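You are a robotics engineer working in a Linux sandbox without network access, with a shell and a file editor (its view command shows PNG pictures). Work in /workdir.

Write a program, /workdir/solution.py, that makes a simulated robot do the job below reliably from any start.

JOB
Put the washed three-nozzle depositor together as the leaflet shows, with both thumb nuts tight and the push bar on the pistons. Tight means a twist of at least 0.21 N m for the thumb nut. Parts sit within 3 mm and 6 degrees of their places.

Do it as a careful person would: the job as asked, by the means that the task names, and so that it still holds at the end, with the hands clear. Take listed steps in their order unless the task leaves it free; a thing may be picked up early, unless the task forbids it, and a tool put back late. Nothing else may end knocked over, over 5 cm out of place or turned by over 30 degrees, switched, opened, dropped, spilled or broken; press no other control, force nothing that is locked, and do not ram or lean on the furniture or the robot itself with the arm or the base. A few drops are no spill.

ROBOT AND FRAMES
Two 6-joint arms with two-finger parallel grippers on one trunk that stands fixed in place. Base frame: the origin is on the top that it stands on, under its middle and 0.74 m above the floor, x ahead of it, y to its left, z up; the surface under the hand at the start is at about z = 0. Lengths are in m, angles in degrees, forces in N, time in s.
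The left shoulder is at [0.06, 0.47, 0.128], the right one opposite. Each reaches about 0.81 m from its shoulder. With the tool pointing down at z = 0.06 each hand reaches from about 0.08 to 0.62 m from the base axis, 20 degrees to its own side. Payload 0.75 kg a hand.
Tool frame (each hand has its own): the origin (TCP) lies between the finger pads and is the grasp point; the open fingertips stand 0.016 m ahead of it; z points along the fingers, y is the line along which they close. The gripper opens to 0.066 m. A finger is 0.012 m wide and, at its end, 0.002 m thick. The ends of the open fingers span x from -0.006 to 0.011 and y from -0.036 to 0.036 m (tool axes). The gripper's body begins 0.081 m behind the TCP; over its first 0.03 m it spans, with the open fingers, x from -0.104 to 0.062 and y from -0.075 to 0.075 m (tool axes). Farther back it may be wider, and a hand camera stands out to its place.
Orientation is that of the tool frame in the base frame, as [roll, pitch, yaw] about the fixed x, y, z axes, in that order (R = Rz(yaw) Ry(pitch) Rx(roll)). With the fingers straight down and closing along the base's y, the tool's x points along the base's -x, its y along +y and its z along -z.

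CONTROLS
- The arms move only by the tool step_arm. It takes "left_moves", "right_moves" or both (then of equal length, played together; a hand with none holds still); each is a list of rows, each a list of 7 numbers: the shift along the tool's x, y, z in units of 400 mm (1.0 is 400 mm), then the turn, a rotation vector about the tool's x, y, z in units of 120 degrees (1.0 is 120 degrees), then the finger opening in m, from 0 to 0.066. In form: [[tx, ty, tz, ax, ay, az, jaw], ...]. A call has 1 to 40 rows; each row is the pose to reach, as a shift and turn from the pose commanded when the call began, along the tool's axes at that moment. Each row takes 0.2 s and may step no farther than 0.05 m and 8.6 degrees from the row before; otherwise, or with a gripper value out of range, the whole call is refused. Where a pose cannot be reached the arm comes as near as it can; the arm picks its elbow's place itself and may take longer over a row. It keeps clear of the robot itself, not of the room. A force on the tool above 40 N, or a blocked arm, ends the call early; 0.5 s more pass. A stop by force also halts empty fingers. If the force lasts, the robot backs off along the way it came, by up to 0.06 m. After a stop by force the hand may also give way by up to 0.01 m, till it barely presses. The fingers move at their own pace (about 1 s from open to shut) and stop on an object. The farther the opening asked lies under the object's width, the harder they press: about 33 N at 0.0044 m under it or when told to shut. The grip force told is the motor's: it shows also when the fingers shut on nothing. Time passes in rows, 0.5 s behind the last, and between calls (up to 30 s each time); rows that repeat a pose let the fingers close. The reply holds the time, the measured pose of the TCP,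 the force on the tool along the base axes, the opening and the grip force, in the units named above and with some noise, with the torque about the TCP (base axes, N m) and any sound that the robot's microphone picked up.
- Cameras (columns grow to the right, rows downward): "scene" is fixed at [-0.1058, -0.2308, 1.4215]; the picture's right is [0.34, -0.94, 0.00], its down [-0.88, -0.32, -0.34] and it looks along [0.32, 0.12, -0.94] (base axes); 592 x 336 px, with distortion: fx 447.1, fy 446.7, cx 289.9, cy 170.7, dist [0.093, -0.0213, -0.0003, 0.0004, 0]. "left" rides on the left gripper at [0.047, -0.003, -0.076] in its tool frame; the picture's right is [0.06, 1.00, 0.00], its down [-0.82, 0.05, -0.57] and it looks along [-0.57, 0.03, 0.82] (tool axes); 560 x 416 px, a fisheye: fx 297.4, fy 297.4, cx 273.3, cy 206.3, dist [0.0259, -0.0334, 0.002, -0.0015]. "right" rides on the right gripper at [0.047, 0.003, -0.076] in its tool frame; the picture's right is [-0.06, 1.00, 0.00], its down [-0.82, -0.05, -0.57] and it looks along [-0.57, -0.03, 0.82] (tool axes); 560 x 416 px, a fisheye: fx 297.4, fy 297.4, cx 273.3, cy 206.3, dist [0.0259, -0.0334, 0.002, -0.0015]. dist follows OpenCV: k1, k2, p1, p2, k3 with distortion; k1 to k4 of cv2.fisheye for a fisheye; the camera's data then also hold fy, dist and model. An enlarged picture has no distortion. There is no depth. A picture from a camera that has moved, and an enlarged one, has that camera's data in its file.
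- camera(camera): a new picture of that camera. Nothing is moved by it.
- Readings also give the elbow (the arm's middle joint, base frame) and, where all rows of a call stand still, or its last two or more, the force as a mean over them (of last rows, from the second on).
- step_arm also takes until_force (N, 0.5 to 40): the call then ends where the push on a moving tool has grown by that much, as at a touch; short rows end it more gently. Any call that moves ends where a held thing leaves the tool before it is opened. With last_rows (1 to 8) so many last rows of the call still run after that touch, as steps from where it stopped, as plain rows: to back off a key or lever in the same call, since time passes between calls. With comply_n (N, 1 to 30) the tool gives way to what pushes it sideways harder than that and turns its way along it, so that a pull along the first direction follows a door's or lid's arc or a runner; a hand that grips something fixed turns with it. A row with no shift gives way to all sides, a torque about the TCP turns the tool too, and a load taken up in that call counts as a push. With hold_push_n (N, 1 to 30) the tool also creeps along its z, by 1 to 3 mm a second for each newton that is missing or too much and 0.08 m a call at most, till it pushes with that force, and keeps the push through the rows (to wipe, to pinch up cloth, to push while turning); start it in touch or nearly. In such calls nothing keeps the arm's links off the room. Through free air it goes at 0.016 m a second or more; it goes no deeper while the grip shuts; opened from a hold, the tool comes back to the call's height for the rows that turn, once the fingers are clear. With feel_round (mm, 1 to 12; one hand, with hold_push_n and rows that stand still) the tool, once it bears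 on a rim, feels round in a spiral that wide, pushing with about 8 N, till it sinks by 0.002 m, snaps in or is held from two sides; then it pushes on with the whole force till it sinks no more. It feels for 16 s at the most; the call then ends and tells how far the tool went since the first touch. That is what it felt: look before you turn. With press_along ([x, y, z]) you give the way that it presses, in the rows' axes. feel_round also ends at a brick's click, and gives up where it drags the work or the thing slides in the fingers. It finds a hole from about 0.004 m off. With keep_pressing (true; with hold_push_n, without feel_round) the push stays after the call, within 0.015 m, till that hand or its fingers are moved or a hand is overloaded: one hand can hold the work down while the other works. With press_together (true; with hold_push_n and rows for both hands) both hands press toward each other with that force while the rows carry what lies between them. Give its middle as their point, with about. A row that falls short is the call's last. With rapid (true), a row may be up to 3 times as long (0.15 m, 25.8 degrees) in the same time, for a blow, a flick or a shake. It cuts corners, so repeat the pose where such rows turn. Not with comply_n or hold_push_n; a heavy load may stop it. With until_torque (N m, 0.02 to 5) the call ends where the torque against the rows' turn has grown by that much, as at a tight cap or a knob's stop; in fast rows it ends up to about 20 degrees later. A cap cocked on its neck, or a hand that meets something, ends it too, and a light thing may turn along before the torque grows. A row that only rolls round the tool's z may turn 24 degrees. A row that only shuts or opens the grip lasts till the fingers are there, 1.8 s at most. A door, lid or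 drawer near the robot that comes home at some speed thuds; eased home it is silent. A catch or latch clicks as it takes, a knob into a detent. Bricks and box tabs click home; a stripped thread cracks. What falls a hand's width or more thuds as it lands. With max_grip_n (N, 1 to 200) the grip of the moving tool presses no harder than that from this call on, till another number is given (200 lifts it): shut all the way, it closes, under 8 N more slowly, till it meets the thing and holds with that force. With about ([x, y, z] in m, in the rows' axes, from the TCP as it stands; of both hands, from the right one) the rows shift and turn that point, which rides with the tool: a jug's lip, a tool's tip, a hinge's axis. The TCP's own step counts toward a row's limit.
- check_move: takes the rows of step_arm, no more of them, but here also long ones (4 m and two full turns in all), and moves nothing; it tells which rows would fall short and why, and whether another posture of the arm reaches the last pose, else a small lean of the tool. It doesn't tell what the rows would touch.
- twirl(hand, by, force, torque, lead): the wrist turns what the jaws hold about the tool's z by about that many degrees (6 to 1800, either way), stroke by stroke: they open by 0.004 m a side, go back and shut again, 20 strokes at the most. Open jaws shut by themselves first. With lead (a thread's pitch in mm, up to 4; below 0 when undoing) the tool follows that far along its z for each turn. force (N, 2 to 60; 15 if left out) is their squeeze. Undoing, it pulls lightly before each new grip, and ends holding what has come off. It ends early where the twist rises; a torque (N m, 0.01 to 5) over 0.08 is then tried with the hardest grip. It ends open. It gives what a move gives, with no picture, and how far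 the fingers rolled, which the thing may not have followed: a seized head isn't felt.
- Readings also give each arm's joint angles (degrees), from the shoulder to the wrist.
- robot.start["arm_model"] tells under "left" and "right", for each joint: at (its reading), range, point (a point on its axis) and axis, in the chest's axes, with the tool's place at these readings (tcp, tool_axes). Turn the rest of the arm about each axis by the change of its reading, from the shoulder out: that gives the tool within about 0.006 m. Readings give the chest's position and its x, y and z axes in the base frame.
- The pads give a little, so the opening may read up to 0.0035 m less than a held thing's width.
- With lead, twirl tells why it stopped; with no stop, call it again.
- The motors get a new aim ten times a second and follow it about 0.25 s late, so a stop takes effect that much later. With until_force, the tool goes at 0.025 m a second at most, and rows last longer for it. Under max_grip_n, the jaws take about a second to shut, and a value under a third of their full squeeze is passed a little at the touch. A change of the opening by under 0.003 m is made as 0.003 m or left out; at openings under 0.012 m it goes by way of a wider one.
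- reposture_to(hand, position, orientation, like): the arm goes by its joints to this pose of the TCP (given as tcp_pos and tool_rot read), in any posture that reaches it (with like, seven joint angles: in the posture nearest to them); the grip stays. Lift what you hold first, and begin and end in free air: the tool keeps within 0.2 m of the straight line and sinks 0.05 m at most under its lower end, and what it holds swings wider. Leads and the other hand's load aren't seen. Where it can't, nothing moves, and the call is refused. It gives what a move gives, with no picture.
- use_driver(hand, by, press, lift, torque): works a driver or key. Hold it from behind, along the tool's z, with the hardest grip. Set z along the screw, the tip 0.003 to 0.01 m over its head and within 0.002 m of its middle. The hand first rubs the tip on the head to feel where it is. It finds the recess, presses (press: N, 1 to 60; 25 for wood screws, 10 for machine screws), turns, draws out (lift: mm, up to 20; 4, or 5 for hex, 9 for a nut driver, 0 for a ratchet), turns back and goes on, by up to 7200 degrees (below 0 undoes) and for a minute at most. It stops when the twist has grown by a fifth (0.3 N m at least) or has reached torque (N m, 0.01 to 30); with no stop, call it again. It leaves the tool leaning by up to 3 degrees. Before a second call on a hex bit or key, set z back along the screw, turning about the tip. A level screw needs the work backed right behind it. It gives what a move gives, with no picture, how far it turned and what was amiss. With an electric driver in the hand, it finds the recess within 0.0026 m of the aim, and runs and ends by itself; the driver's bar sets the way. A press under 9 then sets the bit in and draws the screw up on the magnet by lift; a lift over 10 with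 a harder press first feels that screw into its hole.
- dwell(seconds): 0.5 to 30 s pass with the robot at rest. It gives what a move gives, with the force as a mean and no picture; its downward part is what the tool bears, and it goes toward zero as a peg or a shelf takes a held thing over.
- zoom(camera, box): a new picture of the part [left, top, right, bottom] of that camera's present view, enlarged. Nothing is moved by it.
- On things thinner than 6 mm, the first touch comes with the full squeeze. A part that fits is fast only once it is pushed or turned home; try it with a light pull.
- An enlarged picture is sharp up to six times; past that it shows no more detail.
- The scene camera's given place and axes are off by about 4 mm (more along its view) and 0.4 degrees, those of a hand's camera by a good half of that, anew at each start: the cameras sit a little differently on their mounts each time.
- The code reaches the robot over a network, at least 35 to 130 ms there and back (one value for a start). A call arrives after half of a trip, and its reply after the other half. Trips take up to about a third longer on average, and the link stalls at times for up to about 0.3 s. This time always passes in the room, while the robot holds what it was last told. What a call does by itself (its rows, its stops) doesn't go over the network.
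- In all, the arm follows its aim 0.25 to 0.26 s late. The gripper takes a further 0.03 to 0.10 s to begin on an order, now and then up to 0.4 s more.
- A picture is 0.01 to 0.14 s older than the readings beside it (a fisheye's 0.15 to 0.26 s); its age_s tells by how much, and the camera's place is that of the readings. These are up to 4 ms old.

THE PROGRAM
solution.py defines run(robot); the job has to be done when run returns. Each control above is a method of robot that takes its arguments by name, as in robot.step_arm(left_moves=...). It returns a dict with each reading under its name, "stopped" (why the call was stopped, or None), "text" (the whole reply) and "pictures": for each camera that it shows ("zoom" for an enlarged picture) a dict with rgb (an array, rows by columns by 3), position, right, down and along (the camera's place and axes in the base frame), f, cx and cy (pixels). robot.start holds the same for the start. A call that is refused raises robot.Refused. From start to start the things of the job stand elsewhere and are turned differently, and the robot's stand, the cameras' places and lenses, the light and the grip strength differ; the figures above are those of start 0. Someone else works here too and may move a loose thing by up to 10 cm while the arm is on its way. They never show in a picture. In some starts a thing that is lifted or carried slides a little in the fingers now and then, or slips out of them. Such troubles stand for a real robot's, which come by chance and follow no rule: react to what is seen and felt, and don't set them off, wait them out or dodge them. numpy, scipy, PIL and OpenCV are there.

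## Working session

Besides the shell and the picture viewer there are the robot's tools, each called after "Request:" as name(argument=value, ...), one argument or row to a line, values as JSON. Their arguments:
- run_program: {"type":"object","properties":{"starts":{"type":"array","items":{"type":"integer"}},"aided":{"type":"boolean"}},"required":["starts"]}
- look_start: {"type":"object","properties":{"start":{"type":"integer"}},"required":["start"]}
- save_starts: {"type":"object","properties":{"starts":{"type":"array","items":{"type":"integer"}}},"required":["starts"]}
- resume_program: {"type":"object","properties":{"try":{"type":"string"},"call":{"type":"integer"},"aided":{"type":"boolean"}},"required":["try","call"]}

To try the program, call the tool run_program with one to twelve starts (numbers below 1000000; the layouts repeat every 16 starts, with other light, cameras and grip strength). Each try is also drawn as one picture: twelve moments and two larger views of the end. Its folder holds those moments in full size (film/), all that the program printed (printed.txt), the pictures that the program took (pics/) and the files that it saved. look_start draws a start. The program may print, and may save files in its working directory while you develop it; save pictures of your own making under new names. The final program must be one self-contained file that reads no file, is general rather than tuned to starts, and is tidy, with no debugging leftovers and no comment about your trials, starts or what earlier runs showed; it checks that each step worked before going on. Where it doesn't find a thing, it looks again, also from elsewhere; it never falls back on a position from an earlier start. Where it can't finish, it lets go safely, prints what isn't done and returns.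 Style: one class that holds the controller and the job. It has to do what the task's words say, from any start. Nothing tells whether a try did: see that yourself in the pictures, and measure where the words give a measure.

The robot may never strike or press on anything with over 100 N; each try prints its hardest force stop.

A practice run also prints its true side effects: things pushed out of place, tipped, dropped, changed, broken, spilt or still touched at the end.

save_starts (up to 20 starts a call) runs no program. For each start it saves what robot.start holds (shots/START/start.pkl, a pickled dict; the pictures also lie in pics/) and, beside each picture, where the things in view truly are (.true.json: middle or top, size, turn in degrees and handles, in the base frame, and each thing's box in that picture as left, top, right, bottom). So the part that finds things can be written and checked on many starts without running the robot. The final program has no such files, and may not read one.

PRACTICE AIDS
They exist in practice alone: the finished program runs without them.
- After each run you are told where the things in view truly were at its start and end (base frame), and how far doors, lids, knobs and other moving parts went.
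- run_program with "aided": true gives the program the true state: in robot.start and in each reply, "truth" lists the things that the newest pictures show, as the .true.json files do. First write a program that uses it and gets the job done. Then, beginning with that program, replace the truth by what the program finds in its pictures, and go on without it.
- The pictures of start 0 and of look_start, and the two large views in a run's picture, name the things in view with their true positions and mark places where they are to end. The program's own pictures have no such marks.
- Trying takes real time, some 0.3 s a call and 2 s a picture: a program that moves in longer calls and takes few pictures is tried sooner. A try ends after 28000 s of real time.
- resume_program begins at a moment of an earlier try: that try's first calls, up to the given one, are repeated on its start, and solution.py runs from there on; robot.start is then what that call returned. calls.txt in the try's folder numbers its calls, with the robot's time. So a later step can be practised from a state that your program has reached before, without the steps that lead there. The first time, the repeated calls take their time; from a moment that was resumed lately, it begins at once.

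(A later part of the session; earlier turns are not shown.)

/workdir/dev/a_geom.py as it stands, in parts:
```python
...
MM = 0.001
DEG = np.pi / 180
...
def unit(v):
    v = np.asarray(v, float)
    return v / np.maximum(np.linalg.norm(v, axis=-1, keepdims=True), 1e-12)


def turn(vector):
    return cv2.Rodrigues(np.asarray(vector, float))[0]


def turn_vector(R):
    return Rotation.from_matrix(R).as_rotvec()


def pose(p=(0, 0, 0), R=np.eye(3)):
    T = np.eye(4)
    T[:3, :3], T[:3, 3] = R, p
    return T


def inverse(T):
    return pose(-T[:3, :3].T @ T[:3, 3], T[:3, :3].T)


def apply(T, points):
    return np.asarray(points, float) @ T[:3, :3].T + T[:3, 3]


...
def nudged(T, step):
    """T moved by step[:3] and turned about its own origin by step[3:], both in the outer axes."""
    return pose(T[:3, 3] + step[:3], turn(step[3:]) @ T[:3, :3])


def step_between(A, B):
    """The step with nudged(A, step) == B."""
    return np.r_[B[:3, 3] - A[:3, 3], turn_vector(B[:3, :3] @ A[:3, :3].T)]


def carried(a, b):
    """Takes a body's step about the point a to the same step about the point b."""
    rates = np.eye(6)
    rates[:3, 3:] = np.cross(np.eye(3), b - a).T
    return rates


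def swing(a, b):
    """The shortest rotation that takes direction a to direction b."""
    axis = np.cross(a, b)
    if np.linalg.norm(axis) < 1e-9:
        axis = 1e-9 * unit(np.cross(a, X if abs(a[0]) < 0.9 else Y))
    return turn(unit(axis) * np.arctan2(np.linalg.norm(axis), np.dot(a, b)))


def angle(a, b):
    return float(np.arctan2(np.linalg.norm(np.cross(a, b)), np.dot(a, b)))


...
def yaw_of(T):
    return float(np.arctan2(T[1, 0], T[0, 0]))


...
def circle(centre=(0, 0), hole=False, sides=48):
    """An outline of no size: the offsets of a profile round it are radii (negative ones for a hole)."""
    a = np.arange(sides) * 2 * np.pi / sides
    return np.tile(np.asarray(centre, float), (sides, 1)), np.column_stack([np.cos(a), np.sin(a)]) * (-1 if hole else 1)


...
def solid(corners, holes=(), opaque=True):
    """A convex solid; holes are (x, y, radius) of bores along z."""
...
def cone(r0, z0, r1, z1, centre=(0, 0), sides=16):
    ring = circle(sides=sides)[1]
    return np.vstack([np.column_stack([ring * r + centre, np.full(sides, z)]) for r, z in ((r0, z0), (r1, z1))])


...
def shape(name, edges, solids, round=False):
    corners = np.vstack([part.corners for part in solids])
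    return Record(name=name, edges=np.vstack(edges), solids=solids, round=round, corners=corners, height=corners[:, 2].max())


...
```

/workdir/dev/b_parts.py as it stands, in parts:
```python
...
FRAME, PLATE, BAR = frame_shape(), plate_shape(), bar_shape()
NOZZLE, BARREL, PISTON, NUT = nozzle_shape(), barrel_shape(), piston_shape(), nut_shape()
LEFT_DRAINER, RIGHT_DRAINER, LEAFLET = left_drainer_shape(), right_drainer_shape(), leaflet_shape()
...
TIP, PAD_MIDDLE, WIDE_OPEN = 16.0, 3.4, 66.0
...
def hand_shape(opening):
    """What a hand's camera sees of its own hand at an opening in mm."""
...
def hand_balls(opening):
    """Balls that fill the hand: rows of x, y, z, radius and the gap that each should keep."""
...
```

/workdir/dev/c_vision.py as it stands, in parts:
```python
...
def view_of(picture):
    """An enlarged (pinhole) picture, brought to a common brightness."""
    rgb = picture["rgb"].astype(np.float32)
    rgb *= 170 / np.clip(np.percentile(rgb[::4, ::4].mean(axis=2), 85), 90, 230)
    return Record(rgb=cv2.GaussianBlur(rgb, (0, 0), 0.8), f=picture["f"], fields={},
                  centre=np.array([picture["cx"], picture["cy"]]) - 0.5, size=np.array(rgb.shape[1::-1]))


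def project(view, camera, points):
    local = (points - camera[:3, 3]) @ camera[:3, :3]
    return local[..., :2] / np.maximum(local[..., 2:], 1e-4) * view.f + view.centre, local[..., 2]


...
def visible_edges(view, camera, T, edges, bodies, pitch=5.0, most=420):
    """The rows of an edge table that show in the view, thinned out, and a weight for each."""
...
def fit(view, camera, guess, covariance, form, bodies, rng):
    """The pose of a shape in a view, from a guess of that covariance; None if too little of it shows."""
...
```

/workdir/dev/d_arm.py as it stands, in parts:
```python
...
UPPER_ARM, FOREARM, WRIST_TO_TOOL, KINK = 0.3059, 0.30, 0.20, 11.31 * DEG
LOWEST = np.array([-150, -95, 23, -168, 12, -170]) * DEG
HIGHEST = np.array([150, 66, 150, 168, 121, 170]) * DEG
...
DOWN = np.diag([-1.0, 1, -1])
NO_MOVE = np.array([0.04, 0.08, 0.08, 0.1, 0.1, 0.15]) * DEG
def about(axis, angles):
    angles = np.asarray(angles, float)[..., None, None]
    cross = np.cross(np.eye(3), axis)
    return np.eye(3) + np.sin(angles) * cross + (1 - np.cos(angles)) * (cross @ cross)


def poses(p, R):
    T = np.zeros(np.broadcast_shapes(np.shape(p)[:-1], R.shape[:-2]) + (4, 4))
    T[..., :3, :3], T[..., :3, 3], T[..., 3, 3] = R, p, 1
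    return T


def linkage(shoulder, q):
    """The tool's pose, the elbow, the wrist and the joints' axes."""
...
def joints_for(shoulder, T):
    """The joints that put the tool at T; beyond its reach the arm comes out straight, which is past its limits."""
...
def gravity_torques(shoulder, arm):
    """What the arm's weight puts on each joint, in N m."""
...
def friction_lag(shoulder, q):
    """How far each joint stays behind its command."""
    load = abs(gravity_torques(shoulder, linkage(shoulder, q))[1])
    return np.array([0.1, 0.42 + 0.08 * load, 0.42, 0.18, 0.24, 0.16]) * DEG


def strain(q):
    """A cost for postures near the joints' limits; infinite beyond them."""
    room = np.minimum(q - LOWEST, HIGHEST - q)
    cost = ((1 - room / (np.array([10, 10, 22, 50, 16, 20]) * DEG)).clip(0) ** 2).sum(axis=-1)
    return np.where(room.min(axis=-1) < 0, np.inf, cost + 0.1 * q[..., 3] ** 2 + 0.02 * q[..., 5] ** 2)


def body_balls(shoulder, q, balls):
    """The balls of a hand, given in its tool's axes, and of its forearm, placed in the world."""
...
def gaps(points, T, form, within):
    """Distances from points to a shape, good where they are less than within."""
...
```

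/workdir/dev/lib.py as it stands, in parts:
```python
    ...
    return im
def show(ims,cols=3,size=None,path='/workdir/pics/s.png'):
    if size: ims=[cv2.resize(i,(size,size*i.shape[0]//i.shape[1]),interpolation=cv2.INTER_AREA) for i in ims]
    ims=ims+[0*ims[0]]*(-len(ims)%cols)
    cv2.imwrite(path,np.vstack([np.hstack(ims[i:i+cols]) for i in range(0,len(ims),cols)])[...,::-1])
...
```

```bash
cd /workdir; cat > dev/f_grips.py <<'E'


# ---------------------------------------------------------------- ways to hold the parts

def grips_for(width, opening, top, pinches, tilts, offset=PAD_MIDDLE):
    """Grips across a part's y. A pinch is (x, z) on the part, how deep it lies in the fingers, and a cost."""
    grips = []
    for (x, z, depth, cost), tilt in itertools.product(pinches, np.radians(tilts)):
        R = turn(Y * tilt) @ DOWN
        tool = pose((np.array([x, 0, z]) - R @ (offset, 0, TIP - depth)) * MM, R)
        back = depth + (top - z) * np.cos(tilt) + 0.5 * width * abs(np.sin(tilt)) + 10
        grips.append(Record(number=len(grips), tool=tool, pinch=np.array([offset, 0, TIP - depth]) * MM, back=back * MM,
                            width=width * MM, opening=opening * MM, cost=cost + 0.8 * tilt ** 2 - 0.1 * tilt))
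    return grips


def balls_of(form):
    """Balls that stand for a carried part: its solids' middles and rims."""
    points = form.edges[:, :3]
    points = points[np.unique((points / 0.012).round(), axis=0, return_index=True)[1]]
    return np.column_stack([points, np.full(len(points), 2 * MM), np.full(len(points), 2 * MM)])


GRIPS = {
    "frame": grips_for(57, 66, 62, [(x, 56, 8, abs(x) / 100) for x in (-28, -14, 0, 14, 28)], (-30, -15, 0, 15, 30)),
    "nozzle": grips_for(30, 46, 44, [(0, 36, 4, 0), (0, 38, 3, 0.3)], range(-75, 76, 15)),
    "barrel": grips_for(40, 58, 80, [(0, 64, 8, 0), (0, 48, 7, 0.2)], range(-90, 91, 15)),
    "clamp plate": grips_for(52, 66, 8, [(0, 4, 7, 0)], range(-40, 41, 10)),
    "thumb nut": grips_for(30, 46, 17, [(0, 11, 4, 0)], range(-60, 61, 15), offset=0),
    "piston": grips_for(11, 32, 132, [(0, 104, 8, 0), (0, 96, 4, 0.2), (0, 60, 4, 0.4)], range(-90, 91, 15)),
    "push bar": grips_for(28, 48, 14, [(0, 8, 6, 0)], range(-40, 41, 10)),
}


def spins_of(form):
    """The turns about its own z that leave a shape as it was."""
    return poses(np.zeros(3), about(Z, np.radians(np.arange(0, 360, 15 if form.round else 180))))


def spread_of(shift, tilt):
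    """A covariance from standard deviations in mm and degrees."""
    return np.diag(np.r_[np.broadcast_to(shift, 3) * MM, np.broadcast_to(tilt, 3) * DEG] ** 2)


def axial_pose(foot, axis):
    """The pose of a round part, with its x in the upright plane through its axis."""
    side = unit(np.cross(Z, axis)) if angle(axis, Z) % np.pi > 1e-3 else Y
    side = unit(side - axis * (side @ axis))
    return pose(foot, np.column_stack([np.cross(side, axis), side, axis]))
E
cat > dev/g_core.py <<'E'


# ---------------------------------------------------------------- the controller and the job

PILLARS = shape("robot", [np.zeros((0, 17))], [solid(cone(45, 0, 45, 700))] + [
    solid(cone(r, 0, r, z, (60, y))) for y in (-470, 470) for r, z in ((112, 22), (70, 160))])
MODEL_ERROR = spread_of(0.2, 0.1)
DRIFT = spread_of(1.2, 0.25)
SEEN, WELL_SEEN = 0.36, 0.52


class DepositorJob:
    """One Kalman filter holds the errors of the arms and cameras and the poses of all things.

    A thing's pose is kept in its parent's axes: the world's, a tool's or the frame's.
    """

    def __init__(self, robot):
        self.robot = robot
        self.rng = np.random.default_rng(0)
        self.covariance = np.zeros((0, 0))
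        self.nodes, self.things = [], []
        self.left, self.right = self.arms = [self.new_arm(name, robot.start) for name in ("left", "right")]
        self.at_rest = True

    # ------------------------------------------------------------ what is where

    def new_slot(self, covariance):
        start = len(self.covariance)
        self.covariance = np.pad(self.covariance, (0, len(covariance)))
        self.covariance[start:, start:] = covariance
        return slice(start, len(self.covariance))

    def new_node(self, form, T, covariance, parent=None):
        self.nodes.append(Record(slot=self.new_slot(covariance), form=form, pose=T, parent=parent, seated=False))
        return self.nodes[-1]

    def new_arm(self, name, start):
        """Its errors are the joints' offsets, their sag under load, and a drift of the tool that is left over."""
        offsets, sag = np.array([1.3, 1.5, 1.5, 3, 2.5, 2.5]) * DEG, np.array([0, 0.1, 0.15, 0.5, 0.5, 0]) * DEG
        picture = start["pictures"][name]
        arm = Record(name=name, slot=self.new_slot(np.diag(np.r_[offsets ** 2, sag ** 2, np.diag(DRIFT)])), errors=np.zeros(18),
                     shoulder=np.add(start["chest position"], start["arm_model"][name]["point"][1]),
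                     lag=np.zeros(6), jaw=WIDE_OPEN * MM, held=None, lens=picture)
        self.read(arm, start)
        arm.q_seen = arm.q
        arm.mount = inverse(linkage(arm.shoulder, arm.q).tool) @ camera_pose(picture)
        arm.camera = self.new_node(None, arm.mount, spread_of(2.5, 0.3), arm)
        arm.hand = self.new_node(hand_shape(WIDE_OPEN), np.eye(4), np.zeros((6, 6)), arm)
        return arm

    def new_thing(self, form, T, covariance):
        self.things.append(self.new_node(form, T, covariance))
        return self.things[-1]

    def assume(self, thing, T, covariance, parent=None):
        """Forget what was known of a thing and take it to be at T in its parent's axes."""
        thing.pose, thing.parent = T, parent
        self.covariance[thing.slot], self.covariance[:, thing.slot] = 0, 0
        self.covariance[thing.slot, thing.slot] = covariance

    def true_joints(self, arm, q):
        return q + arm.errors[:6] + arm.errors[6:12] * gravity_torques(arm.shoulder, linkage(arm.shoulder, q))

    def joints(self, arm, T):
        """What the joints read when the tool is truly at T."""
        q = joints_for(arm.shoulder, poses(T[..., :3, 3] - arm.errors[12:15], turn(-arm.errors[15:]) @ T[..., :3, :3]))
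        beyond = q[..., 2:3] < KINK + 1e-6
        return np.where(beyond, q, 2 * q - self.true_joints(arm, q))

    def located(self, node):
        """The world pose of a tool or a thing, and how it steps with the filter's state."""
        rates = np.zeros((6, len(self.covariance)))
        if hasattr(node, "shoulder"):
            links = linkage(node.shoulder, self.true_joints(node, node.q))
            pivots = np.array([node.shoulder, node.shoulder, links.elbow] + [links.wrist] * 3)
            jacobian = np.vstack([np.cross(links.axes, links.tool[:3, 3] - pivots).T, links.axes.T])
            rates[:, node.slot] = np.hstack([jacobian, jacobian * gravity_torques(node.shoulder, links), np.eye(6)])
            return nudged(links.tool, node.errors[12:]), rates
        outer, rates = (np.eye(4), rates) if node.parent is None else self.located(node.parent)
        T = outer @ node.pose
        rates = carried(outer[:3, 3], T[:3, 3]) @ rates
        rates[:, node.slot] += np.kron(np.eye(2), outer[:3, :3])
        return T, rates

    def where(self, node):
        return self.located(node)[0]

    def seen_from(self, arm, thing):
        """The camera's pose, the thing's pose, and how the second steps against the first with the state."""
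        (camera, camera_rates), (T, rates) = self.located(arm.camera), self.located(thing)
        return camera, T, rates - carried(camera[:3, 3], T[:3, 3]) @ camera_rates

    def absorb(self, arm, thing, found):
        """Update the filter with a fit of the thing in a picture from this arm."""
        in_camera = inverse(self.where(arm.camera)) @ found.seen_at
        damping = np.linalg.inv(np.eye(6) + found.information @ MODEL_ERROR)
        information, pull = damping @ found.information, damping @ found.pull
        total = np.zeros(len(self.covariance))
        for _ in range(3):
            camera, T, rates = self.seen_from(arm, thing)
            reach = self.covariance @ rates.T
            gain = reach @ np.linalg.inv(np.eye(6) + information @ rates @ reach)
            change = gain @ (pull + information @ (step_between(T, camera @ in_camera) + rates @ total)) - total
            total += change
            for each in self.arms:
                each.errors += change[each.slot]
            for node in self.nodes:
                node.pose = nudged(node.pose, change[node.slot])
        self.covariance -= gain @ information @ reach.T
        self.covariance = (self.covariance + self.covariance.T) / 2

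    # ------------------------------------------------------------ looking

    def view(self, arm, points, margin=0.08):
        """An enlarged picture that holds the points, taken once the arm is still."""
        if not self.at_rest:
            self.take(self.robot.dwell(seconds=0.5))
            self.at_rest = True
        local = apply(inverse(self.where(arm.camera)), points)
        slopes = local[:, :2] / np.maximum(local[:, 2:], 0.02)
        low, high = np.maximum(slopes.min(axis=0), (-1.3, -1.6)), np.minimum(slopes.max(axis=0), (1.3, 0.8))
        box = zoom_box(arm.lens, (low + high) / 2, np.clip((high - low).max() / 2 + margin, 0.22, 1.1))
        picture = self.robot.zoom(camera=arm.name, box=box)["pictures"]["zoom"]
        arm.q = joints_for(arm.shoulder, camera_pose(picture) @ inverse(arm.mount))
        kept = np.exp(-(np.linalg.norm((arm.q - arm.q_seen) * (1, 1, 1, 0.5, 0.5, 0.3)) / 0.6) ** 2 - 0.002)
        drift = slice(arm.slot.stop - 6, arm.slot.stop)
        self.covariance[drift] *= kept
        self.covariance[:, drift] *= kept
        self.covariance[drift, drift] += (1 - kept ** 2) * DRIFT
        arm.errors[12:] *= kept
        arm.q_seen = arm.q
        arm.hand.form = hand_shape(round(arm.opening / MM))
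        return view_of(picture)

    def bodies(self, arm, but=None):
        return [(self.where(node), node.form.solids) for node in self.things + [arm.hand] if node is not but]

    def measure(self, view, arm, thing, slacks=(0,)):
        """Fit a thing in the view, letting it have shifted by each slack in turn till it fits well.

        Gives how well it fits, or None if too little of it is in sight.
        """
        camera, T, rates = self.seen_from(arm, thing)
        best, bodies = None, self.bodies(arm, thing)
        for slack in slacks:
            loosened = self.covariance.copy()
            loosened[thing.slot, thing.slot] += slack
            found = fit(view, camera, T, rates @ loosened @ rates.T + MODEL_ERROR, thing.form, bodies, self.rng)
            if found and (best is None or found.support > best[0].support + 0.06):
                best = found, loosened
            if best and best[0].support > WELL_SEEN:
                break
        if best and best[0].support > SEEN:
            self.covariance = best[1]
            self.absorb(arm, thing, best[0])
        return best and best[0].support

    def slacks(self, thing):
        """How a thing may have shifted unseen: a little, or a good deal."""
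        if thing.parent in self.arms:
            to_origin = carried(thing.grip.pinch, thing.pose[:3, 3])
            slack = to_origin @ spread_of((1, 0.2, 1), (0.4, 1.5, 0.4)) @ to_origin.T
        elif thing.seated or angle(thing.pose[:3, 2], Z) < 3 * DEG:
            slack = spread_of((1, 1, 0.3), (0.1, 0.1, 0.5))
        else:
            slack = spread_of((1, 1, 0.5), 1.2)
        return 0.25 * slack, 4 * slack, 36 * slack

    def look(self, arm, things, points=None):
        """Take a picture of the things and fit them in turn; tells for each whether it was seen."""
        if points is None:
            points = np.vstack([apply(self.where(thing), thing.form.corners) for thing in things])
        view = self.view(arm, points)
        for landmark in self.things:
            if landmark.form in (LEFT_DRAINER, RIGHT_DRAINER, FRAME) and landmark not in things and landmark.parent is None:
                self.measure(view, arm, landmark, (0.04 * self.slacks(landmark)[0],))
        return [(self.measure(view, arm, thing, self.slacks(thing)) or 0) > SEEN for thing in things]

    # ------------------------------------------------------------ moving

    def read(self, arm, reply):
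        R = Rotation.from_euler("xyz", reply[arm.name + "_tool_rot"], degrees=True).as_matrix()
        arm.q = joints_for(arm.shoulder, pose(reply[arm.name + "_tcp_pos"], R))
        arm.opening, arm.force = reply[arm.name + "_width"], np.array(reply[arm.name + "_force"])

    def take(self, reply):
        for arm in self.arms:
            self.read(arm, reply)
        self.at_rest = False
        return reply["stopped"]

    def play(self, arm, path, **options):
        """Send the joints through the path, each led by its friction; gives why it stopped, if it did."""
        aims, lead, before = [arm.q + arm.lag], arm.lag, arm.q
        for q in path:
            moves = np.abs(q - before) > NO_MOVE
            lead = np.where(moves, np.sign(q - before) * friction_lag(arm.shoulder, q), lead)
            before = np.where(moves, q, before)
            aims += rows_between(arm.shoulder, aims[-1], before + lead)
        for first in range(0, len(aims) - 1, 40):
            tools = linkage(arm.shoulder, np.array(aims[first:first + 41])).tool
            rows = [[*map(float, T[:3, 3] / 0.4), *map(float, turn_vector(T[:3, :3]) / (120 * DEG)), arm.jaw]
                    for T in inverse(tools[0]) @ tools[1:]]
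            stopped = self.take(self.robot.step_arm(**{arm.name + "_moves": rows}, **options))
            if stopped:
                arm.lag = np.zeros(6)
                return stopped
        arm.lag = lead
        return None

    def line(self, arm, goal, step=0.008, **options):
        """Move the tool straight to its true goal."""
        start = self.where(arm)
        way = step_between(start, goal)
        count = int(max(np.linalg.norm(way[:3]) / step, np.linalg.norm(way[3:]) / (3 * DEG))) + 1
        path = self.joints(arm, np.array([nudged(start, way * k / count) for k in range(count + 1)]))
        return self.play(arm, (path[1:] + arm.q - path[0]).clip(LOWEST - 4 * DEG, HIGHEST + 4 * DEG), **options)

    def settle(self, arm, goal, point, tolerance, tries=4):
        """Bring a point of the tool to where the goal has it, within a tolerance along each world axis."""
        for _ in range(tries):
            if (np.abs(apply(goal, point) - apply(self.where(arm), point)) < tolerance).all():
                return True
            self.line(arm, goal)
        return False

    def grip(self, arm, opening):
        arm.jaw = float(opening)
        self.take(self.robot.step_arm(**{arm.name + "_moves": [[0.0] * 6 + [arm.jaw]]}))

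    def clearance(self, arm, q, balls, extra=0.0, ignore=()):
        """For postures q: the gap to the table and to each thing, in units of the gap that should be kept."""
        centres, sizes = body_balls(arm.shoulder, self.true_joints(arm, q), balls)
        radius, wanted = sizes[:, 0], sizes[:, 1] + extra
        distances = [centres[..., 2], np.where(radius < 0.03, gaps(centres, np.eye(4), PILLARS, 0.09), 1)]
        distances += [gaps(centres, self.where(thing), thing.form, 0.09) for thing in self.things
                      if thing.parent is not arm and thing not in ignore]
        return np.stack([((distance - radius) / wanted).min(axis=-1) for distance in distances], axis=-1)

    def raised(self, arm, q, level):
        """The posture with the tool lifted to that level, drawn in where the arm is too short for it."""
        T = linkage(arm.shoulder, q).tool
        if T[2, 3] >= level:
            return q
        T[2, 3] = level
        wrist = T[:3, 3] - T[:3, 2] * WRIST_TO_TOOL - arm.shoulder
        room = np.sqrt(max(0.597 ** 2 - wrist[2] ** 2, 0.01))
        T[:2, 3] -= wrist[:2] * max(0, 1 - room / np.linalg.norm(wrist[:2]))
        return joints_for(arm.shoulder, T).clip(LOWEST, HIGHEST)

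    def travel(self, arm, goal):
        """Go to a posture over the top of whatever is in the way."""
        balls = hand_balls(max(arm.opening, arm.jaw) / MM)
        if arm.held:
            load = balls_of(arm.held.form)
            balls = np.vstack([balls, np.column_stack([apply(arm.held.pose, load[:, :3]), load[:, 3:]])])
        best = None
        for level in (0, 0.1, 0.15, 0.2, 0.25, 0.3, 0.35, 0.4):
            corners = [arm.q, self.raised(arm, arm.q, level), self.raised(arm, goal, level), goal]
            legs = [np.linspace(a, b, 2 + int(np.abs(b - a).max() / (2 * DEG))) for a, b in zip(corners, corners[1:])]
            points = linkage(arm.shoulder, np.vstack(legs)).tool[:, :3, 3]
            from_ends = np.minimum(*(np.linalg.norm(points - points[k], axis=1) for k in (0, -1)))
            room = self.clearance(arm, np.vstack(legs), balls, np.minimum(0.25 * from_ends, 0.02)[:, None]).min(axis=1)
            score = min(room.min(), room[0], room[-1], 1) - level
            if best is None or score > best[0]:
                best = score, corners
            if room.min() >= min(room[0], room[-1], 1):
                break
        corners = best[1]
        path = [q for a, b in zip(corners, corners[1:]) if np.abs(b - a).max() > 0 for q in eased(a, b, arm.shoulder)]
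        stopped = self.play(arm, path) if path else None
        if stopped:
            raise RuntimeError(f"the {arm.name} arm was stopped on its way: {stopped}")
E
cat >> dev/d_arm.py <<'E'


def rows_needed(shoulder, a, b, shift, rotation):
    """Into how many steps the way between two postures must be cut to keep each under a shift and a rotation."""
    tools = linkage(shoulder, np.linspace(a, b, 5)).tool
    steps = np.array([step_between(A, B) for A, B in zip(tools, tools[1:])])
    return 1 + int(4 * max(np.linalg.norm(steps[:, :3], axis=1).max() / shift, np.linalg.norm(steps[:, 3:], axis=1).max() / rotation))


def rows_between(shoulder, a, b):
    return list(np.linspace(a, b, 1 + rows_needed(shoulder, a, b, 0.048, 8.4 * DEG))[1:])


def eased(a, b, shoulder):
    """Postures from a to b that slow down toward the end, where the arm would else cut the corner."""
    count = rows_needed(shoulder, a, b, 0.04, 7.6 * DEG)
    steps = np.r_[0.5, np.ones(count - 1), 0.4, 0.1]
    return [a + (b - a) * share for share in np.cumsum(steps) / steps.sum()]
E
cat >> dev/c_vision.py <<'E'


def camera_pose(picture):
    u, _, vt = np.linalg.svd(np.column_stack([picture["right"], picture["down"], picture["along"]]))
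    return pose(picture["position"], u @ vt)


def zoom_box(lens, middle, half):
    """A strip of a fisheye picture whose enlargement, a square as wide as the strip, is that window of slopes."""
    ends = np.array([middle - (half, 0), middle + (half, 0)])
    radius = np.maximum(np.linalg.norm(ends, axis=1, keepdims=True), 1e-6)
    pixels = ends / radius * np.arctan(radius) * lens["f"] + (lens["cx"], lens["cy"])
    height, width = lens["rgb"].shape[:2]
    row = np.clip(pixels[:, 1].mean(), 12, height - 12)
    left = np.clip(pixels[0, 0], 0, width - 100)
    return [int(left), int(row - 12), int(np.clip(pixels[1, 0], left + 100, width)), int(row + 12)]
E
cat > dev/h_moves.py <<'E'

    # ------------------------------------------------------------ choosing grips

    def holds(self, arm, form, T, grips, rise, ignore=()):
        """Costs, by spin and grip, of holding a part at T, of lifting it by rise and of backing off from it."""
        tools = T @ spins_of(form)[:, None] @ np.array([grip.tool for grip in grips])
        back = -tools[..., :3, 2] * np.array([grip.back for grip in grips])[:, None]
        stages = np.stack([poses(tools[..., :3, 3] + shift, tools[..., :3, :3]) for shift in (0, back / 2, back, Z * rise)])
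        q = self.joints(arm, stages)
        cost = strain(q).max(axis=0) + np.where(np.abs(q - q[0]).max(axis=(0, -1)) > 0.8, np.inf, 0)
        fine = np.isfinite(cost)
        if fine.any():
            room = self.clearance(arm, q[:3, fine], hand_balls(grips[0].opening / MM), ignore=ignore).min(axis=0)
            cost[fine] += np.where(room.min(axis=-1) < 0.3, np.inf, 0.4 * ((2.5 - room).clip(0) ** 2).sum(axis=-1))
        return cost, tools

    def stances(self, thing):
        """The poses that a thing may be said to have: a barrel is the same either way up."""
        T = self.where(thing)
        if not thing.form.round:
            return [T]
        flipped = [axial_pose(T[:3, 3] + T[:3, 2] * thing.form.height, -T[:3, 2])] if thing.form is BARREL else []
        return [axial_pose(T[:3, 3], T[:3, 2])] + flipped

    def pick_options(self, arm, thing, grips):
        """For each grip, the cheapest way to take the thing with it."""
        options = []
        for stance in self.stances(thing):
            cost, tools = self.holds(arm, thing.form, stance, grips, 0.04)
            options.append([Record(cost=cost[:, k].min() + grip.cost, arm=arm, grip=grip, stance=stance,
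                                   tool=tools[cost[:, k].argmin(), k]) for k, grip in enumerate(grips)])
        return [min(ways, key=lambda way: way.cost) for ways in zip(*options)]

    # ------------------------------------------------------------ picking and placing

    def pick(self, thing, plan):
        """Take the thing as planned; False if it has moved since, or is not in the hand afterwards."""
        arm, grip = plan.arm, plan.grip
        self.assume(thing, plan.stance, self.covariance[thing.slot, thing.slot] + self.slacks(thing)[1], thing.parent)
        self.grip(arm, grip.opening)
        for back in (grip.back + 0.025, grip.back):
            q = self.joints(arm, plan.tool @ pose(-Z * back))
            if np.isfinite(strain(q)):
                break
        self.travel(arm, q)
        if not self.look(arm, [thing])[0]:
            return False
        goal = self.following(thing.form, plan.stance, self.where(thing), plan.tool)
        if np.linalg.norm(apply(goal, grip.pinch) - apply(plan.tool, grip.pinch)) > 0.012:
            return False
        self.line(arm, goal @ pose(-Z * (grip.back - 0.004)))
        self.settle(arm, goal @ pose(-Z * (grip.back - 0.004)), grip.pinch, 2.5 * MM)
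        self.line(arm, goal @ pose(-Z * 0.004))
        self.settle(arm, goal, grip.pinch, 1.0 * MM)
        self.grip(arm, 0)
        if abs(arm.opening - grip.width + 2 * MM) > 4 * MM:
            self.grip(arm, grip.opening)
            self.line(arm, goal @ pose(-Z * grip.back))
            return False
        arm.held, thing.grip = thing, grip
        in_hand = squeezed(thing.form, inverse(self.where(arm)) @ self.where(thing), grip)
        self.assume(thing, in_hand, np.zeros((6, 6)), arm)
        self.covariance[thing.slot, thing.slot] = 2 * self.slacks(thing)[1] + spread_of(0.3, 0.5)
        return True

    @staticmethod
    def following(form, old, new, tool):
        """Where a tool pose goes when the part that it holds goes from old to new, a round part without spinning."""
        R = swing(old[:3, 2], new[:3, 2]) @ old[:3, :3] if form.round else new[:3, :3]
        return pose(new[:3, 3], R) @ inverse(old) @ tool
E
cat >> dev/f_grips.py <<'E'


def squeezed(form, T, grip):
    """A part's pose in the tool's axes once the fingers have shut on it and drawn it to their middle."""
    pinched = apply(inverse(T), grip.pinch) * (not form.round, 0, 1)
    axis = T[:3, 2] if form.round else T[:3, 1]
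    R = swing(axis, unit(axis * (1, 0, 1)) if form.round else Y * np.sign(axis[1])) @ T[:3, :3]
    return pose(apply(T, pinched) * (1, 0, 1) - R @ pinched, R)
E
cat > dev/z_dev.py <<'E'


# ================================================================ development only
import pickle, os, time, traceback
np.set_printoptions(suppress=True, linewidth=200, precision=2)
SHAPES={'depositor frame':FRAME,'depositor nozzle':NOZZLE,'depositor barrel':BARREL,'depositor piston':PISTON,'clamp plate':PLATE,'push bar':BAR,'thumb nut':NUT,'barrel drainer':LEFT_DRAINER,'piston drainer':RIGHT_DRAINER,'depositor leaflet':LEAFLET}
def true_pose(t):
    R=turn(Z*t['yaw']*DEG)@turn(X*t['tilt']*DEG); return pose(np.array(t['centre'])-R[:,2]*t['size'][2]/2,R)
class Spy:
    def __init__(s,r): s.r=r; s.start=r.start; s.Refused=r.Refused; s.n=0; s.last=r.start; s.truth=r.start.get('truth'); s.clock=0
    def __getattr__(s,name):
        def call(**k):
            s.n+=1; out=getattr(s.r,name)(**k); s.last=out; s.clock=out.get('clock',s.clock)
            if out.get('pictures'): s.picture=list(out['pictures'].values())[0]; s.truth=out.get('truth')
            if out.get('stopped') or 'sound' in out['text'] or 'short' in out['text'] or name=='twirl':
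                print(f'  [{s.n}] {name}:',' | '.join(l for l in out['text'].split('\n') if not l.startswith(('left_','right_','chest','left joints','right joints','clock','truth')))[:600])
            return out
        return call
class Dev(DepositorJob):
    def __init__(s,robot):
        s.shot=None; s.t0=time.time(); s.cpu0=time.process_time(); os.makedirs('v',exist_ok=True); super().__init__(Spy(robot))
    def say(s,*a): print(f'[{s.robot.n} t{s.robot.clock:.0f} r{time.time()-s.t0:.0f} c{time.process_time()-s.cpu0:.0f}]',*a,flush=True)
    def flush(s):
        if s.shot is None: return
        n,arm,v,p,items,cam,notes=s.shot; s.shot=None
        im=p['rgb'].copy(); bodies=[(T,f.solids) for T,f in items]
        for T,f in items:
            at=project(v,cam,apply(T,f.edges[visible_edges(v,cam,T,f.edges,bodies,pitch=6,most=500),:3]))[0]
            for x,y in at: cv2.circle(im,(int(x*16),int(y*16)),12,(0,255,0),-1,cv2.LINE_AA,4)
        cv2.imwrite(f'v/{n:04d}.jpg',im[...,::-1],[1,85])
        pickle.dump(dict({k:x for k,x in p.items() if k!='rgb'},n=n,hand=arm,items=[(T,f.name) for T,f in items],cam=cam,truth=s.robot.truth,**s.extra,jpg=cv2.imencode('.jpg',p['rgb'][...,::-1],[1,96])[1]),open(f'v/{n:04d}.pkl','wb'))
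        print(f'  view {n} {arm} f{v.f:.0f}',' '.join(notes),flush=True)
    def note_view(s,arm,text=None):
        n,a,v,p,_,_,notes=s.shot
        s.shot=(n,a,v,p,[(s.where(t),t.form) for t in s.things+[arm.hand]],s.where(arm.camera),notes+([text] if text else []))
        s.extra=dict(q=arm.q,errors=arm.errors.copy(),opening=arm.opening,tool=s.where(arm),mount=arm.camera.pose,held=arm.held and arm.held.form.name)
    def view(s,arm,*a,**k):
        s.flush(); v=super().view(arm,*a,**k); s.shot=(s.robot.n,arm.name,v,s.robot.picture,None,None,[]); s.note_view(arm); return v
    def take(s,reply): s.flush(); return super().take(reply)
    def measure(s,view,arm,thing,*a,**k):
        rel=lambda: inverse(s.where(arm.camera))@s.where(thing)
        before=rel(); r=super().measure(view,arm,thing,*a,**k); after=rel()
        if r is not None and s.shot and s.shot[2] is view:
            rot=angle(before[:3,2],after[:3,2]) if thing.form.round else np.linalg.norm(step_between(before,after)[3:])
            s.note_view(arm,f'{thing.form.name[:8]}:{r:.2f}({np.linalg.norm(after[:3,3]-before[:3,3])*1e3:.1f},{rot/DEG:.1f})')
        return r
    def versus(s,thing):
        T=s.where(thing); c=T[:3,3]+T[:3,2]*thing.form.height/2
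        ts=[t for t in s.robot.truth or [] if SHAPES.get(t['name']) is thing.form]
        if not ts: return ''
        t=min(ts,key=lambda t:np.linalg.norm(c-t['centre'])); return f"{thing.form.name} est {c*1e3} tilt {angle(T[:3,2],Z)/DEG:.1f} yaw {yaw_of(T)/DEG:.1f} true {t['centre']} tilt {t['tilt']} yaw {t['yaw']}"
    def save(s,name='state.pkl'):
        s.flush(); d={k:v for k,v in s.__dict__.items() if k not in('robot','shot','t0','cpu0')}
        P=pickle.Pickler(open(name,'wb')); P.persistent_id=lambda o: o.name if isinstance(o,Record) and hasattr(o,'edges') else None; P.dump(d); s.say('saved',name)
    def load(s,name):
        U=pickle.Unpickler(open(name,'rb')); U.persistent_load=lambda n:{f.name:f for f in list(SHAPES.values())+[hand_shape(66)]}[n]; s.__dict__.update(U.load()); s.take(s.robot.start)
E
cat > build.sh <<'E'
#!/bin/bash
# build.sh [experiment]: with an argument adds the dev wrapper and dev/x_<name>.py
cd /workdir/dev
cat a_geom.py b_parts.py c_vision.py d_arm.py e_find.py f_grips.py g_core.py h_moves.py i_find.py j_job.py > ../solution.py 2>/dev/null
if [ -n "$1" ]; then cat z_dev.py x_$1.py >> ../solution.py; else cat k_run.py >> ../solution.py; fi
python3 -m py_compile ../solution.py
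E
chmod +x build.sh; touch dev/e_find.py dev/i_find.py dev/j_job.py
cat > dev/x_1.py <<'E'
def aim(s,arm,x,y,z=0.3,yaw=0,pitch=0):
    T=pose((x,y,z),turn(Z*yaw*DEG)@turn(-Y*pitch*DEG)@DOWN); s.travel(arm,s.joints(arm,T))
def survey(s):
    th={}
    def note():
        for t in s.robot.truth: th[(t['name'],tuple(t['centre']))]=t
    note(); shots=[]
    spots={'left':[(0.33,0.36,-10,0),(0.42,0.38,0,12),(0.42,0.2,0,12),(0.30,0.17,-30,-5)],'right':[(0.3,-0.15,30,-5),(0.42,-0.17,0,15),(0.42,-0.38,0,12),(0.33,-0.36,10,0)]}
    aim(s,s.right,0.25,-0.45)
    for arm in s.arms:
        for x,y,yaw,pitch in spots[arm.name]:
            aim(s,arm,x,y,0.29,yaw,pitch); T=s.where(arm)
            c=T[:3,3]+T[:3,2]*0.29/-T[2,2]+T[:3,0]*0.03
            v=s.view(arm,c+np.array(box((-.13,.13),(-.2,.2),(0,))),0); note()
            for t in th.values():
                f=SHAPES[t['name']]
                if not any(np.linalg.norm(o.centre0-t['centre'])<.002 for o in s.things):
                    o=s.new_thing(f,true_pose(t),spread_of((.5,.5,.3),(.1,.1,.4)) if t['tilt']==0 else spread_of(3,8)); o.centre0=np.array(t['centre'])
            order=sorted([t for t in s.things if t.form in (FRAME,LEFT_DRAINER,RIGHT_DRAINER,PLATE)],key=lambda t:np.linalg.norm(s.where(t)[:2,3]-c[:2]))
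            for t in order: s.measure(v,arm,t)
            s.measure(v,arm,arm.hand)
            for t in s.things:
                if t not in order and t.form is not LEAFLET: s.measure(v,arm,t)
        aim(s,arm,0.25,0.45 if arm is s.left else -0.45)
        s.say(arm.name,'errors',arm.errors[:12]/DEG,arm.errors[12:15]*1e3,'mount',step_between(arm.mount,arm.camera.pose)[:3]*1e3)
def run(robot):
    s=Dev(robot); survey(s); s.save()
E
./build.sh 1
```

```text
(no output)
```

Request:
run_program(
  starts=[2],
  aided=true,
)

```text
start 2: the program ran to its end; ended at 35 s after 27 calls; force stops 0; side effects: none; picture: runs/010_start2/film.png
truly, at the start (base frame, m): depositor frame middle [0.253, 0.025, 0.086], turned -76.0 degrees; depositor nozzle middle [0.328, 0.362, 0.04], turned -90.0 degrees; depositor barrel middle [0.502, 0.367, 0.019], turned -91.0 degrees; depositor piston middle [0.439, -0.135, 0.074], turned -77.0 degrees; depositor nozzle middle [0.328, 0.3, 0.04], turned -90.0 degrees; depositor barrel middle [0.442, 0.292, 0.048], turned 24.0 degrees; depositor piston middle [0.383, -0.466, 0.011], turned -8.0 degrees; depositor nozzle middle [0.328, 0.238, 0.04], turned -90.0 degrees; depositor barrel middle [0.268, 0.202, 0.048], turned 59.0 degrees; depositor piston middle [0.439, -0.363, 0.074], turned -164.0 degrees; clamp plate middle [0.268, -0.25, 0.024], turned -90.0 degrees; push bar middle [0.344, -0.25, 0.027], turned -90.0 degrees; thumb nut middle [0.219, 0.334, 0.01], turned 109.0 degrees; thumb nut middle [0.449, 0.217, 0.017], turned -92.0 degrees; piston drainer middle [0.34, -0.25, 0.01], turned -90.0 degrees; depositor leaflet middle [0.611, 0.051, 0.133], turned -89.0 degrees
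truly, at the end (base frame, m): depositor frame middle [0.253, 0.025, 0.086], turned -76.0 degrees; depositor nozzle middle [0.328, 0.362, 0.04], turned -90.0 degrees; depositor barrel middle [0.502, 0.367, 0.019], turned -91.0 degrees; depositor piston middle [0.439, -0.135, 0.074], turned -77.0 degrees; depositor nozzle middle [0.328, 0.3, 0.04], turned -90.0 degrees; depositor barrel middle [0.442, 0.292, 0.048], turned 24.0 degrees; depositor piston middle [0.383, -0.466, 0.011], turned -8.0 degrees; depositor nozzle middle [0.328, 0.238, 0.04], turned -90.0 degrees; depositor barrel middle [0.268, 0.202, 0.048], turned 59.0 degrees; depositor piston middle [0.439, -0.363, 0.074], turned -164.0 degrees; clamp plate middle [0.268, -0.25, 0.024], turned -90.0 degrees; push bar middle [0.344, -0.25, 0.027], turned -90.0 degrees; thumb nut middle [0.219, 0.334, 0.01], turned 109.0 degrees; thumb nut middle [0.449, 0.217, 0.017], turned -92.0 degrees; barrel drainer middle [0.34, 0.3, 0.024], turned -90.0 degrees; piston drainer middle [0.34, -0.25, 0.01], turned -90.0 degrees
  view 4 left f323 barrel d:0.83(11.4,2.1) frame:0.46(2.2,0.8) hand:0.97(1.0,0.2) nozzle:0.62(0.7,0.1) barrel:0.47(2.2,0.6) nozzle:0.67(0.1,0.0) barrel:0.32(0.0,0.0) nozzle:0.73(0.2,0.0) barrel:0.43(0.5,0.1) thumb nu:0.63(1.7,6.6) thumb nu:0.64(0.4,0.0)
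  view 7 left f294 barrel d:0.70(1.3,0.1) hand:0.94(0.0,0.0) nozzle:0.60(0.3,0.0) barrel:0.54(0.3,0.1) nozzle:0.69(0.1,0.0) barrel:0.32(0.0,0.0) nozzle:0.68(0.1,0.0) thumb nu:0.74(0.2,0.0)
  view 10 left f298 barrel d:0.75(5.3,0.4) frame:0.72(0.4,0.0) hand:0.96(0.0,0.0) nozzle:0.69(0.1,0.0) barrel:0.49(0.5,0.2) nozzle:0.70(0.1,0.0) barrel:0.39(0.2,0.0) nozzle:0.57(0.2,0.0) thumb nu:0.84(0.1,0.0)
  view 13 left f351 barrel d:0.82(2.0,0.2) frame:0.69(1.2,0.5) hand:0.95(0.0,0.0) nozzle:0.71(0.1,0.0) barrel:0.49(0.4,0.0) nozzle:0.59(0.0,0.0) barrel:0.38(0.1,0.0) nozzle:0.67(0.0,0.0) barrel:0.46(0.2,0.0) thumb nu:0.66(1.6,5.4) thumb nu:0.85(0.1,0.0)
[14 t19 r19 c1] left errors [ 0.38  1.22 -0.74  0.3   2.25  0.97  0.   -0.04 -0.08  0.18 -0.28  0.  ] [1.53 1.31 0.39] mount [-1.28  0.14  0.07]
  view 17 right f351 clamp pl:0.86(13.3,2.5) piston d:0.85(1.4,0.6) frame:0.54(0.2,0.0) hand:0.99(2.3,0.1) piston:0.30(0.0,0.0) piston:0.31(0.0,0.0) push bar:0.74(0.3,0.0)
  view 20 right f297 piston d:0.79(2.8,0.3) frame:0.63(0.5,0.0) hand:0.98(0.0,0.0) piston:0.33(0.0,0.0) piston:0.36(0.2,0.2) push bar:0.71(0.7,0.1)
  view 23 right f302 piston d:0.75(2.3,0.2) clamp pl:0.94(2.2,0.3) hand:0.96(0.0,0.0) piston:0.23(0.0,0.0) piston:0.48(4.8,7.0) piston:0.35(0.0,0.0) push bar:0.69(0.4,0.1)
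  view 26 right f324 clamp pl:0.82(1.6,0.2) piston d:0.86(0.4,0.1) frame:0.70(0.6,0.1) hand:0.96(0.0,0.0) piston:0.52(0.7,0.1) piston:0.37(0.3,0.1) push bar:0.71(0.1,0.0)
[27 t35 r35 c2] right errors [-0.19  0.49 -0.4  -0.65  1.57 -2.15  0.   -0.02 -0.01  0.14 -0.46  0.  ] [ 0.33 -0.04 -0.48] mount [ 0.54  0.75 -0.15]
[27 t35 r35 c2] saved state.pkl
```

```bash
cd /workdir; cat > dev/v.py <<'E'
# python3 dev/v.py RUN n1,n2,.. [cols] [size] [raw]
import sys,cv2,glob,pickle,numpy as np
run=glob.glob(f'/workdir/runs/{sys.argv[1]}*')[0]; cols=int(sys.argv[3]) if len(sys.argv)>3 else 3; size=int(sys.argv[4]) if len(sys.argv)>4 else 420
ns=sorted(int(f[-8:-4]) for f in glob.glob(run+'/v/*.jpg'))
a=sys.argv[2]; ns=ns if a=='all' else ns[int(a):] if a[0]=='-' else [n for n in ns if int(a.split(':')[0])<=n<=int(a.split(':')[1])] if ':' in a else [int(x) for x in a.split(',')]
ims=[]
for n in ns:
    im=cv2.imdecode(pickle.load(open(f'{run}/v/{n:04d}.pkl','rb'))['jpg'],1) if len(sys.argv)>5 else cv2.imread(f'{run}/v/{n:04d}.jpg')
    im=cv2.resize(im,(size,size),interpolation=cv2.INTER_AREA); cv2.putText(im,str(n),(4,16),0,0.6,(0,255,255),2); ims.append(im)
ims+=[0*ims[0]]*(-len(ims)%cols)
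cv2.imwrite('/workdir/pics/s.png',np.vstack([np.hstack(ims[i:i+cols]) for i in range(0,len(ims),cols)]))
E
python3 dev/v.py 010 4,10,13,20,23,26 3 480
```

```text
(no output)
```

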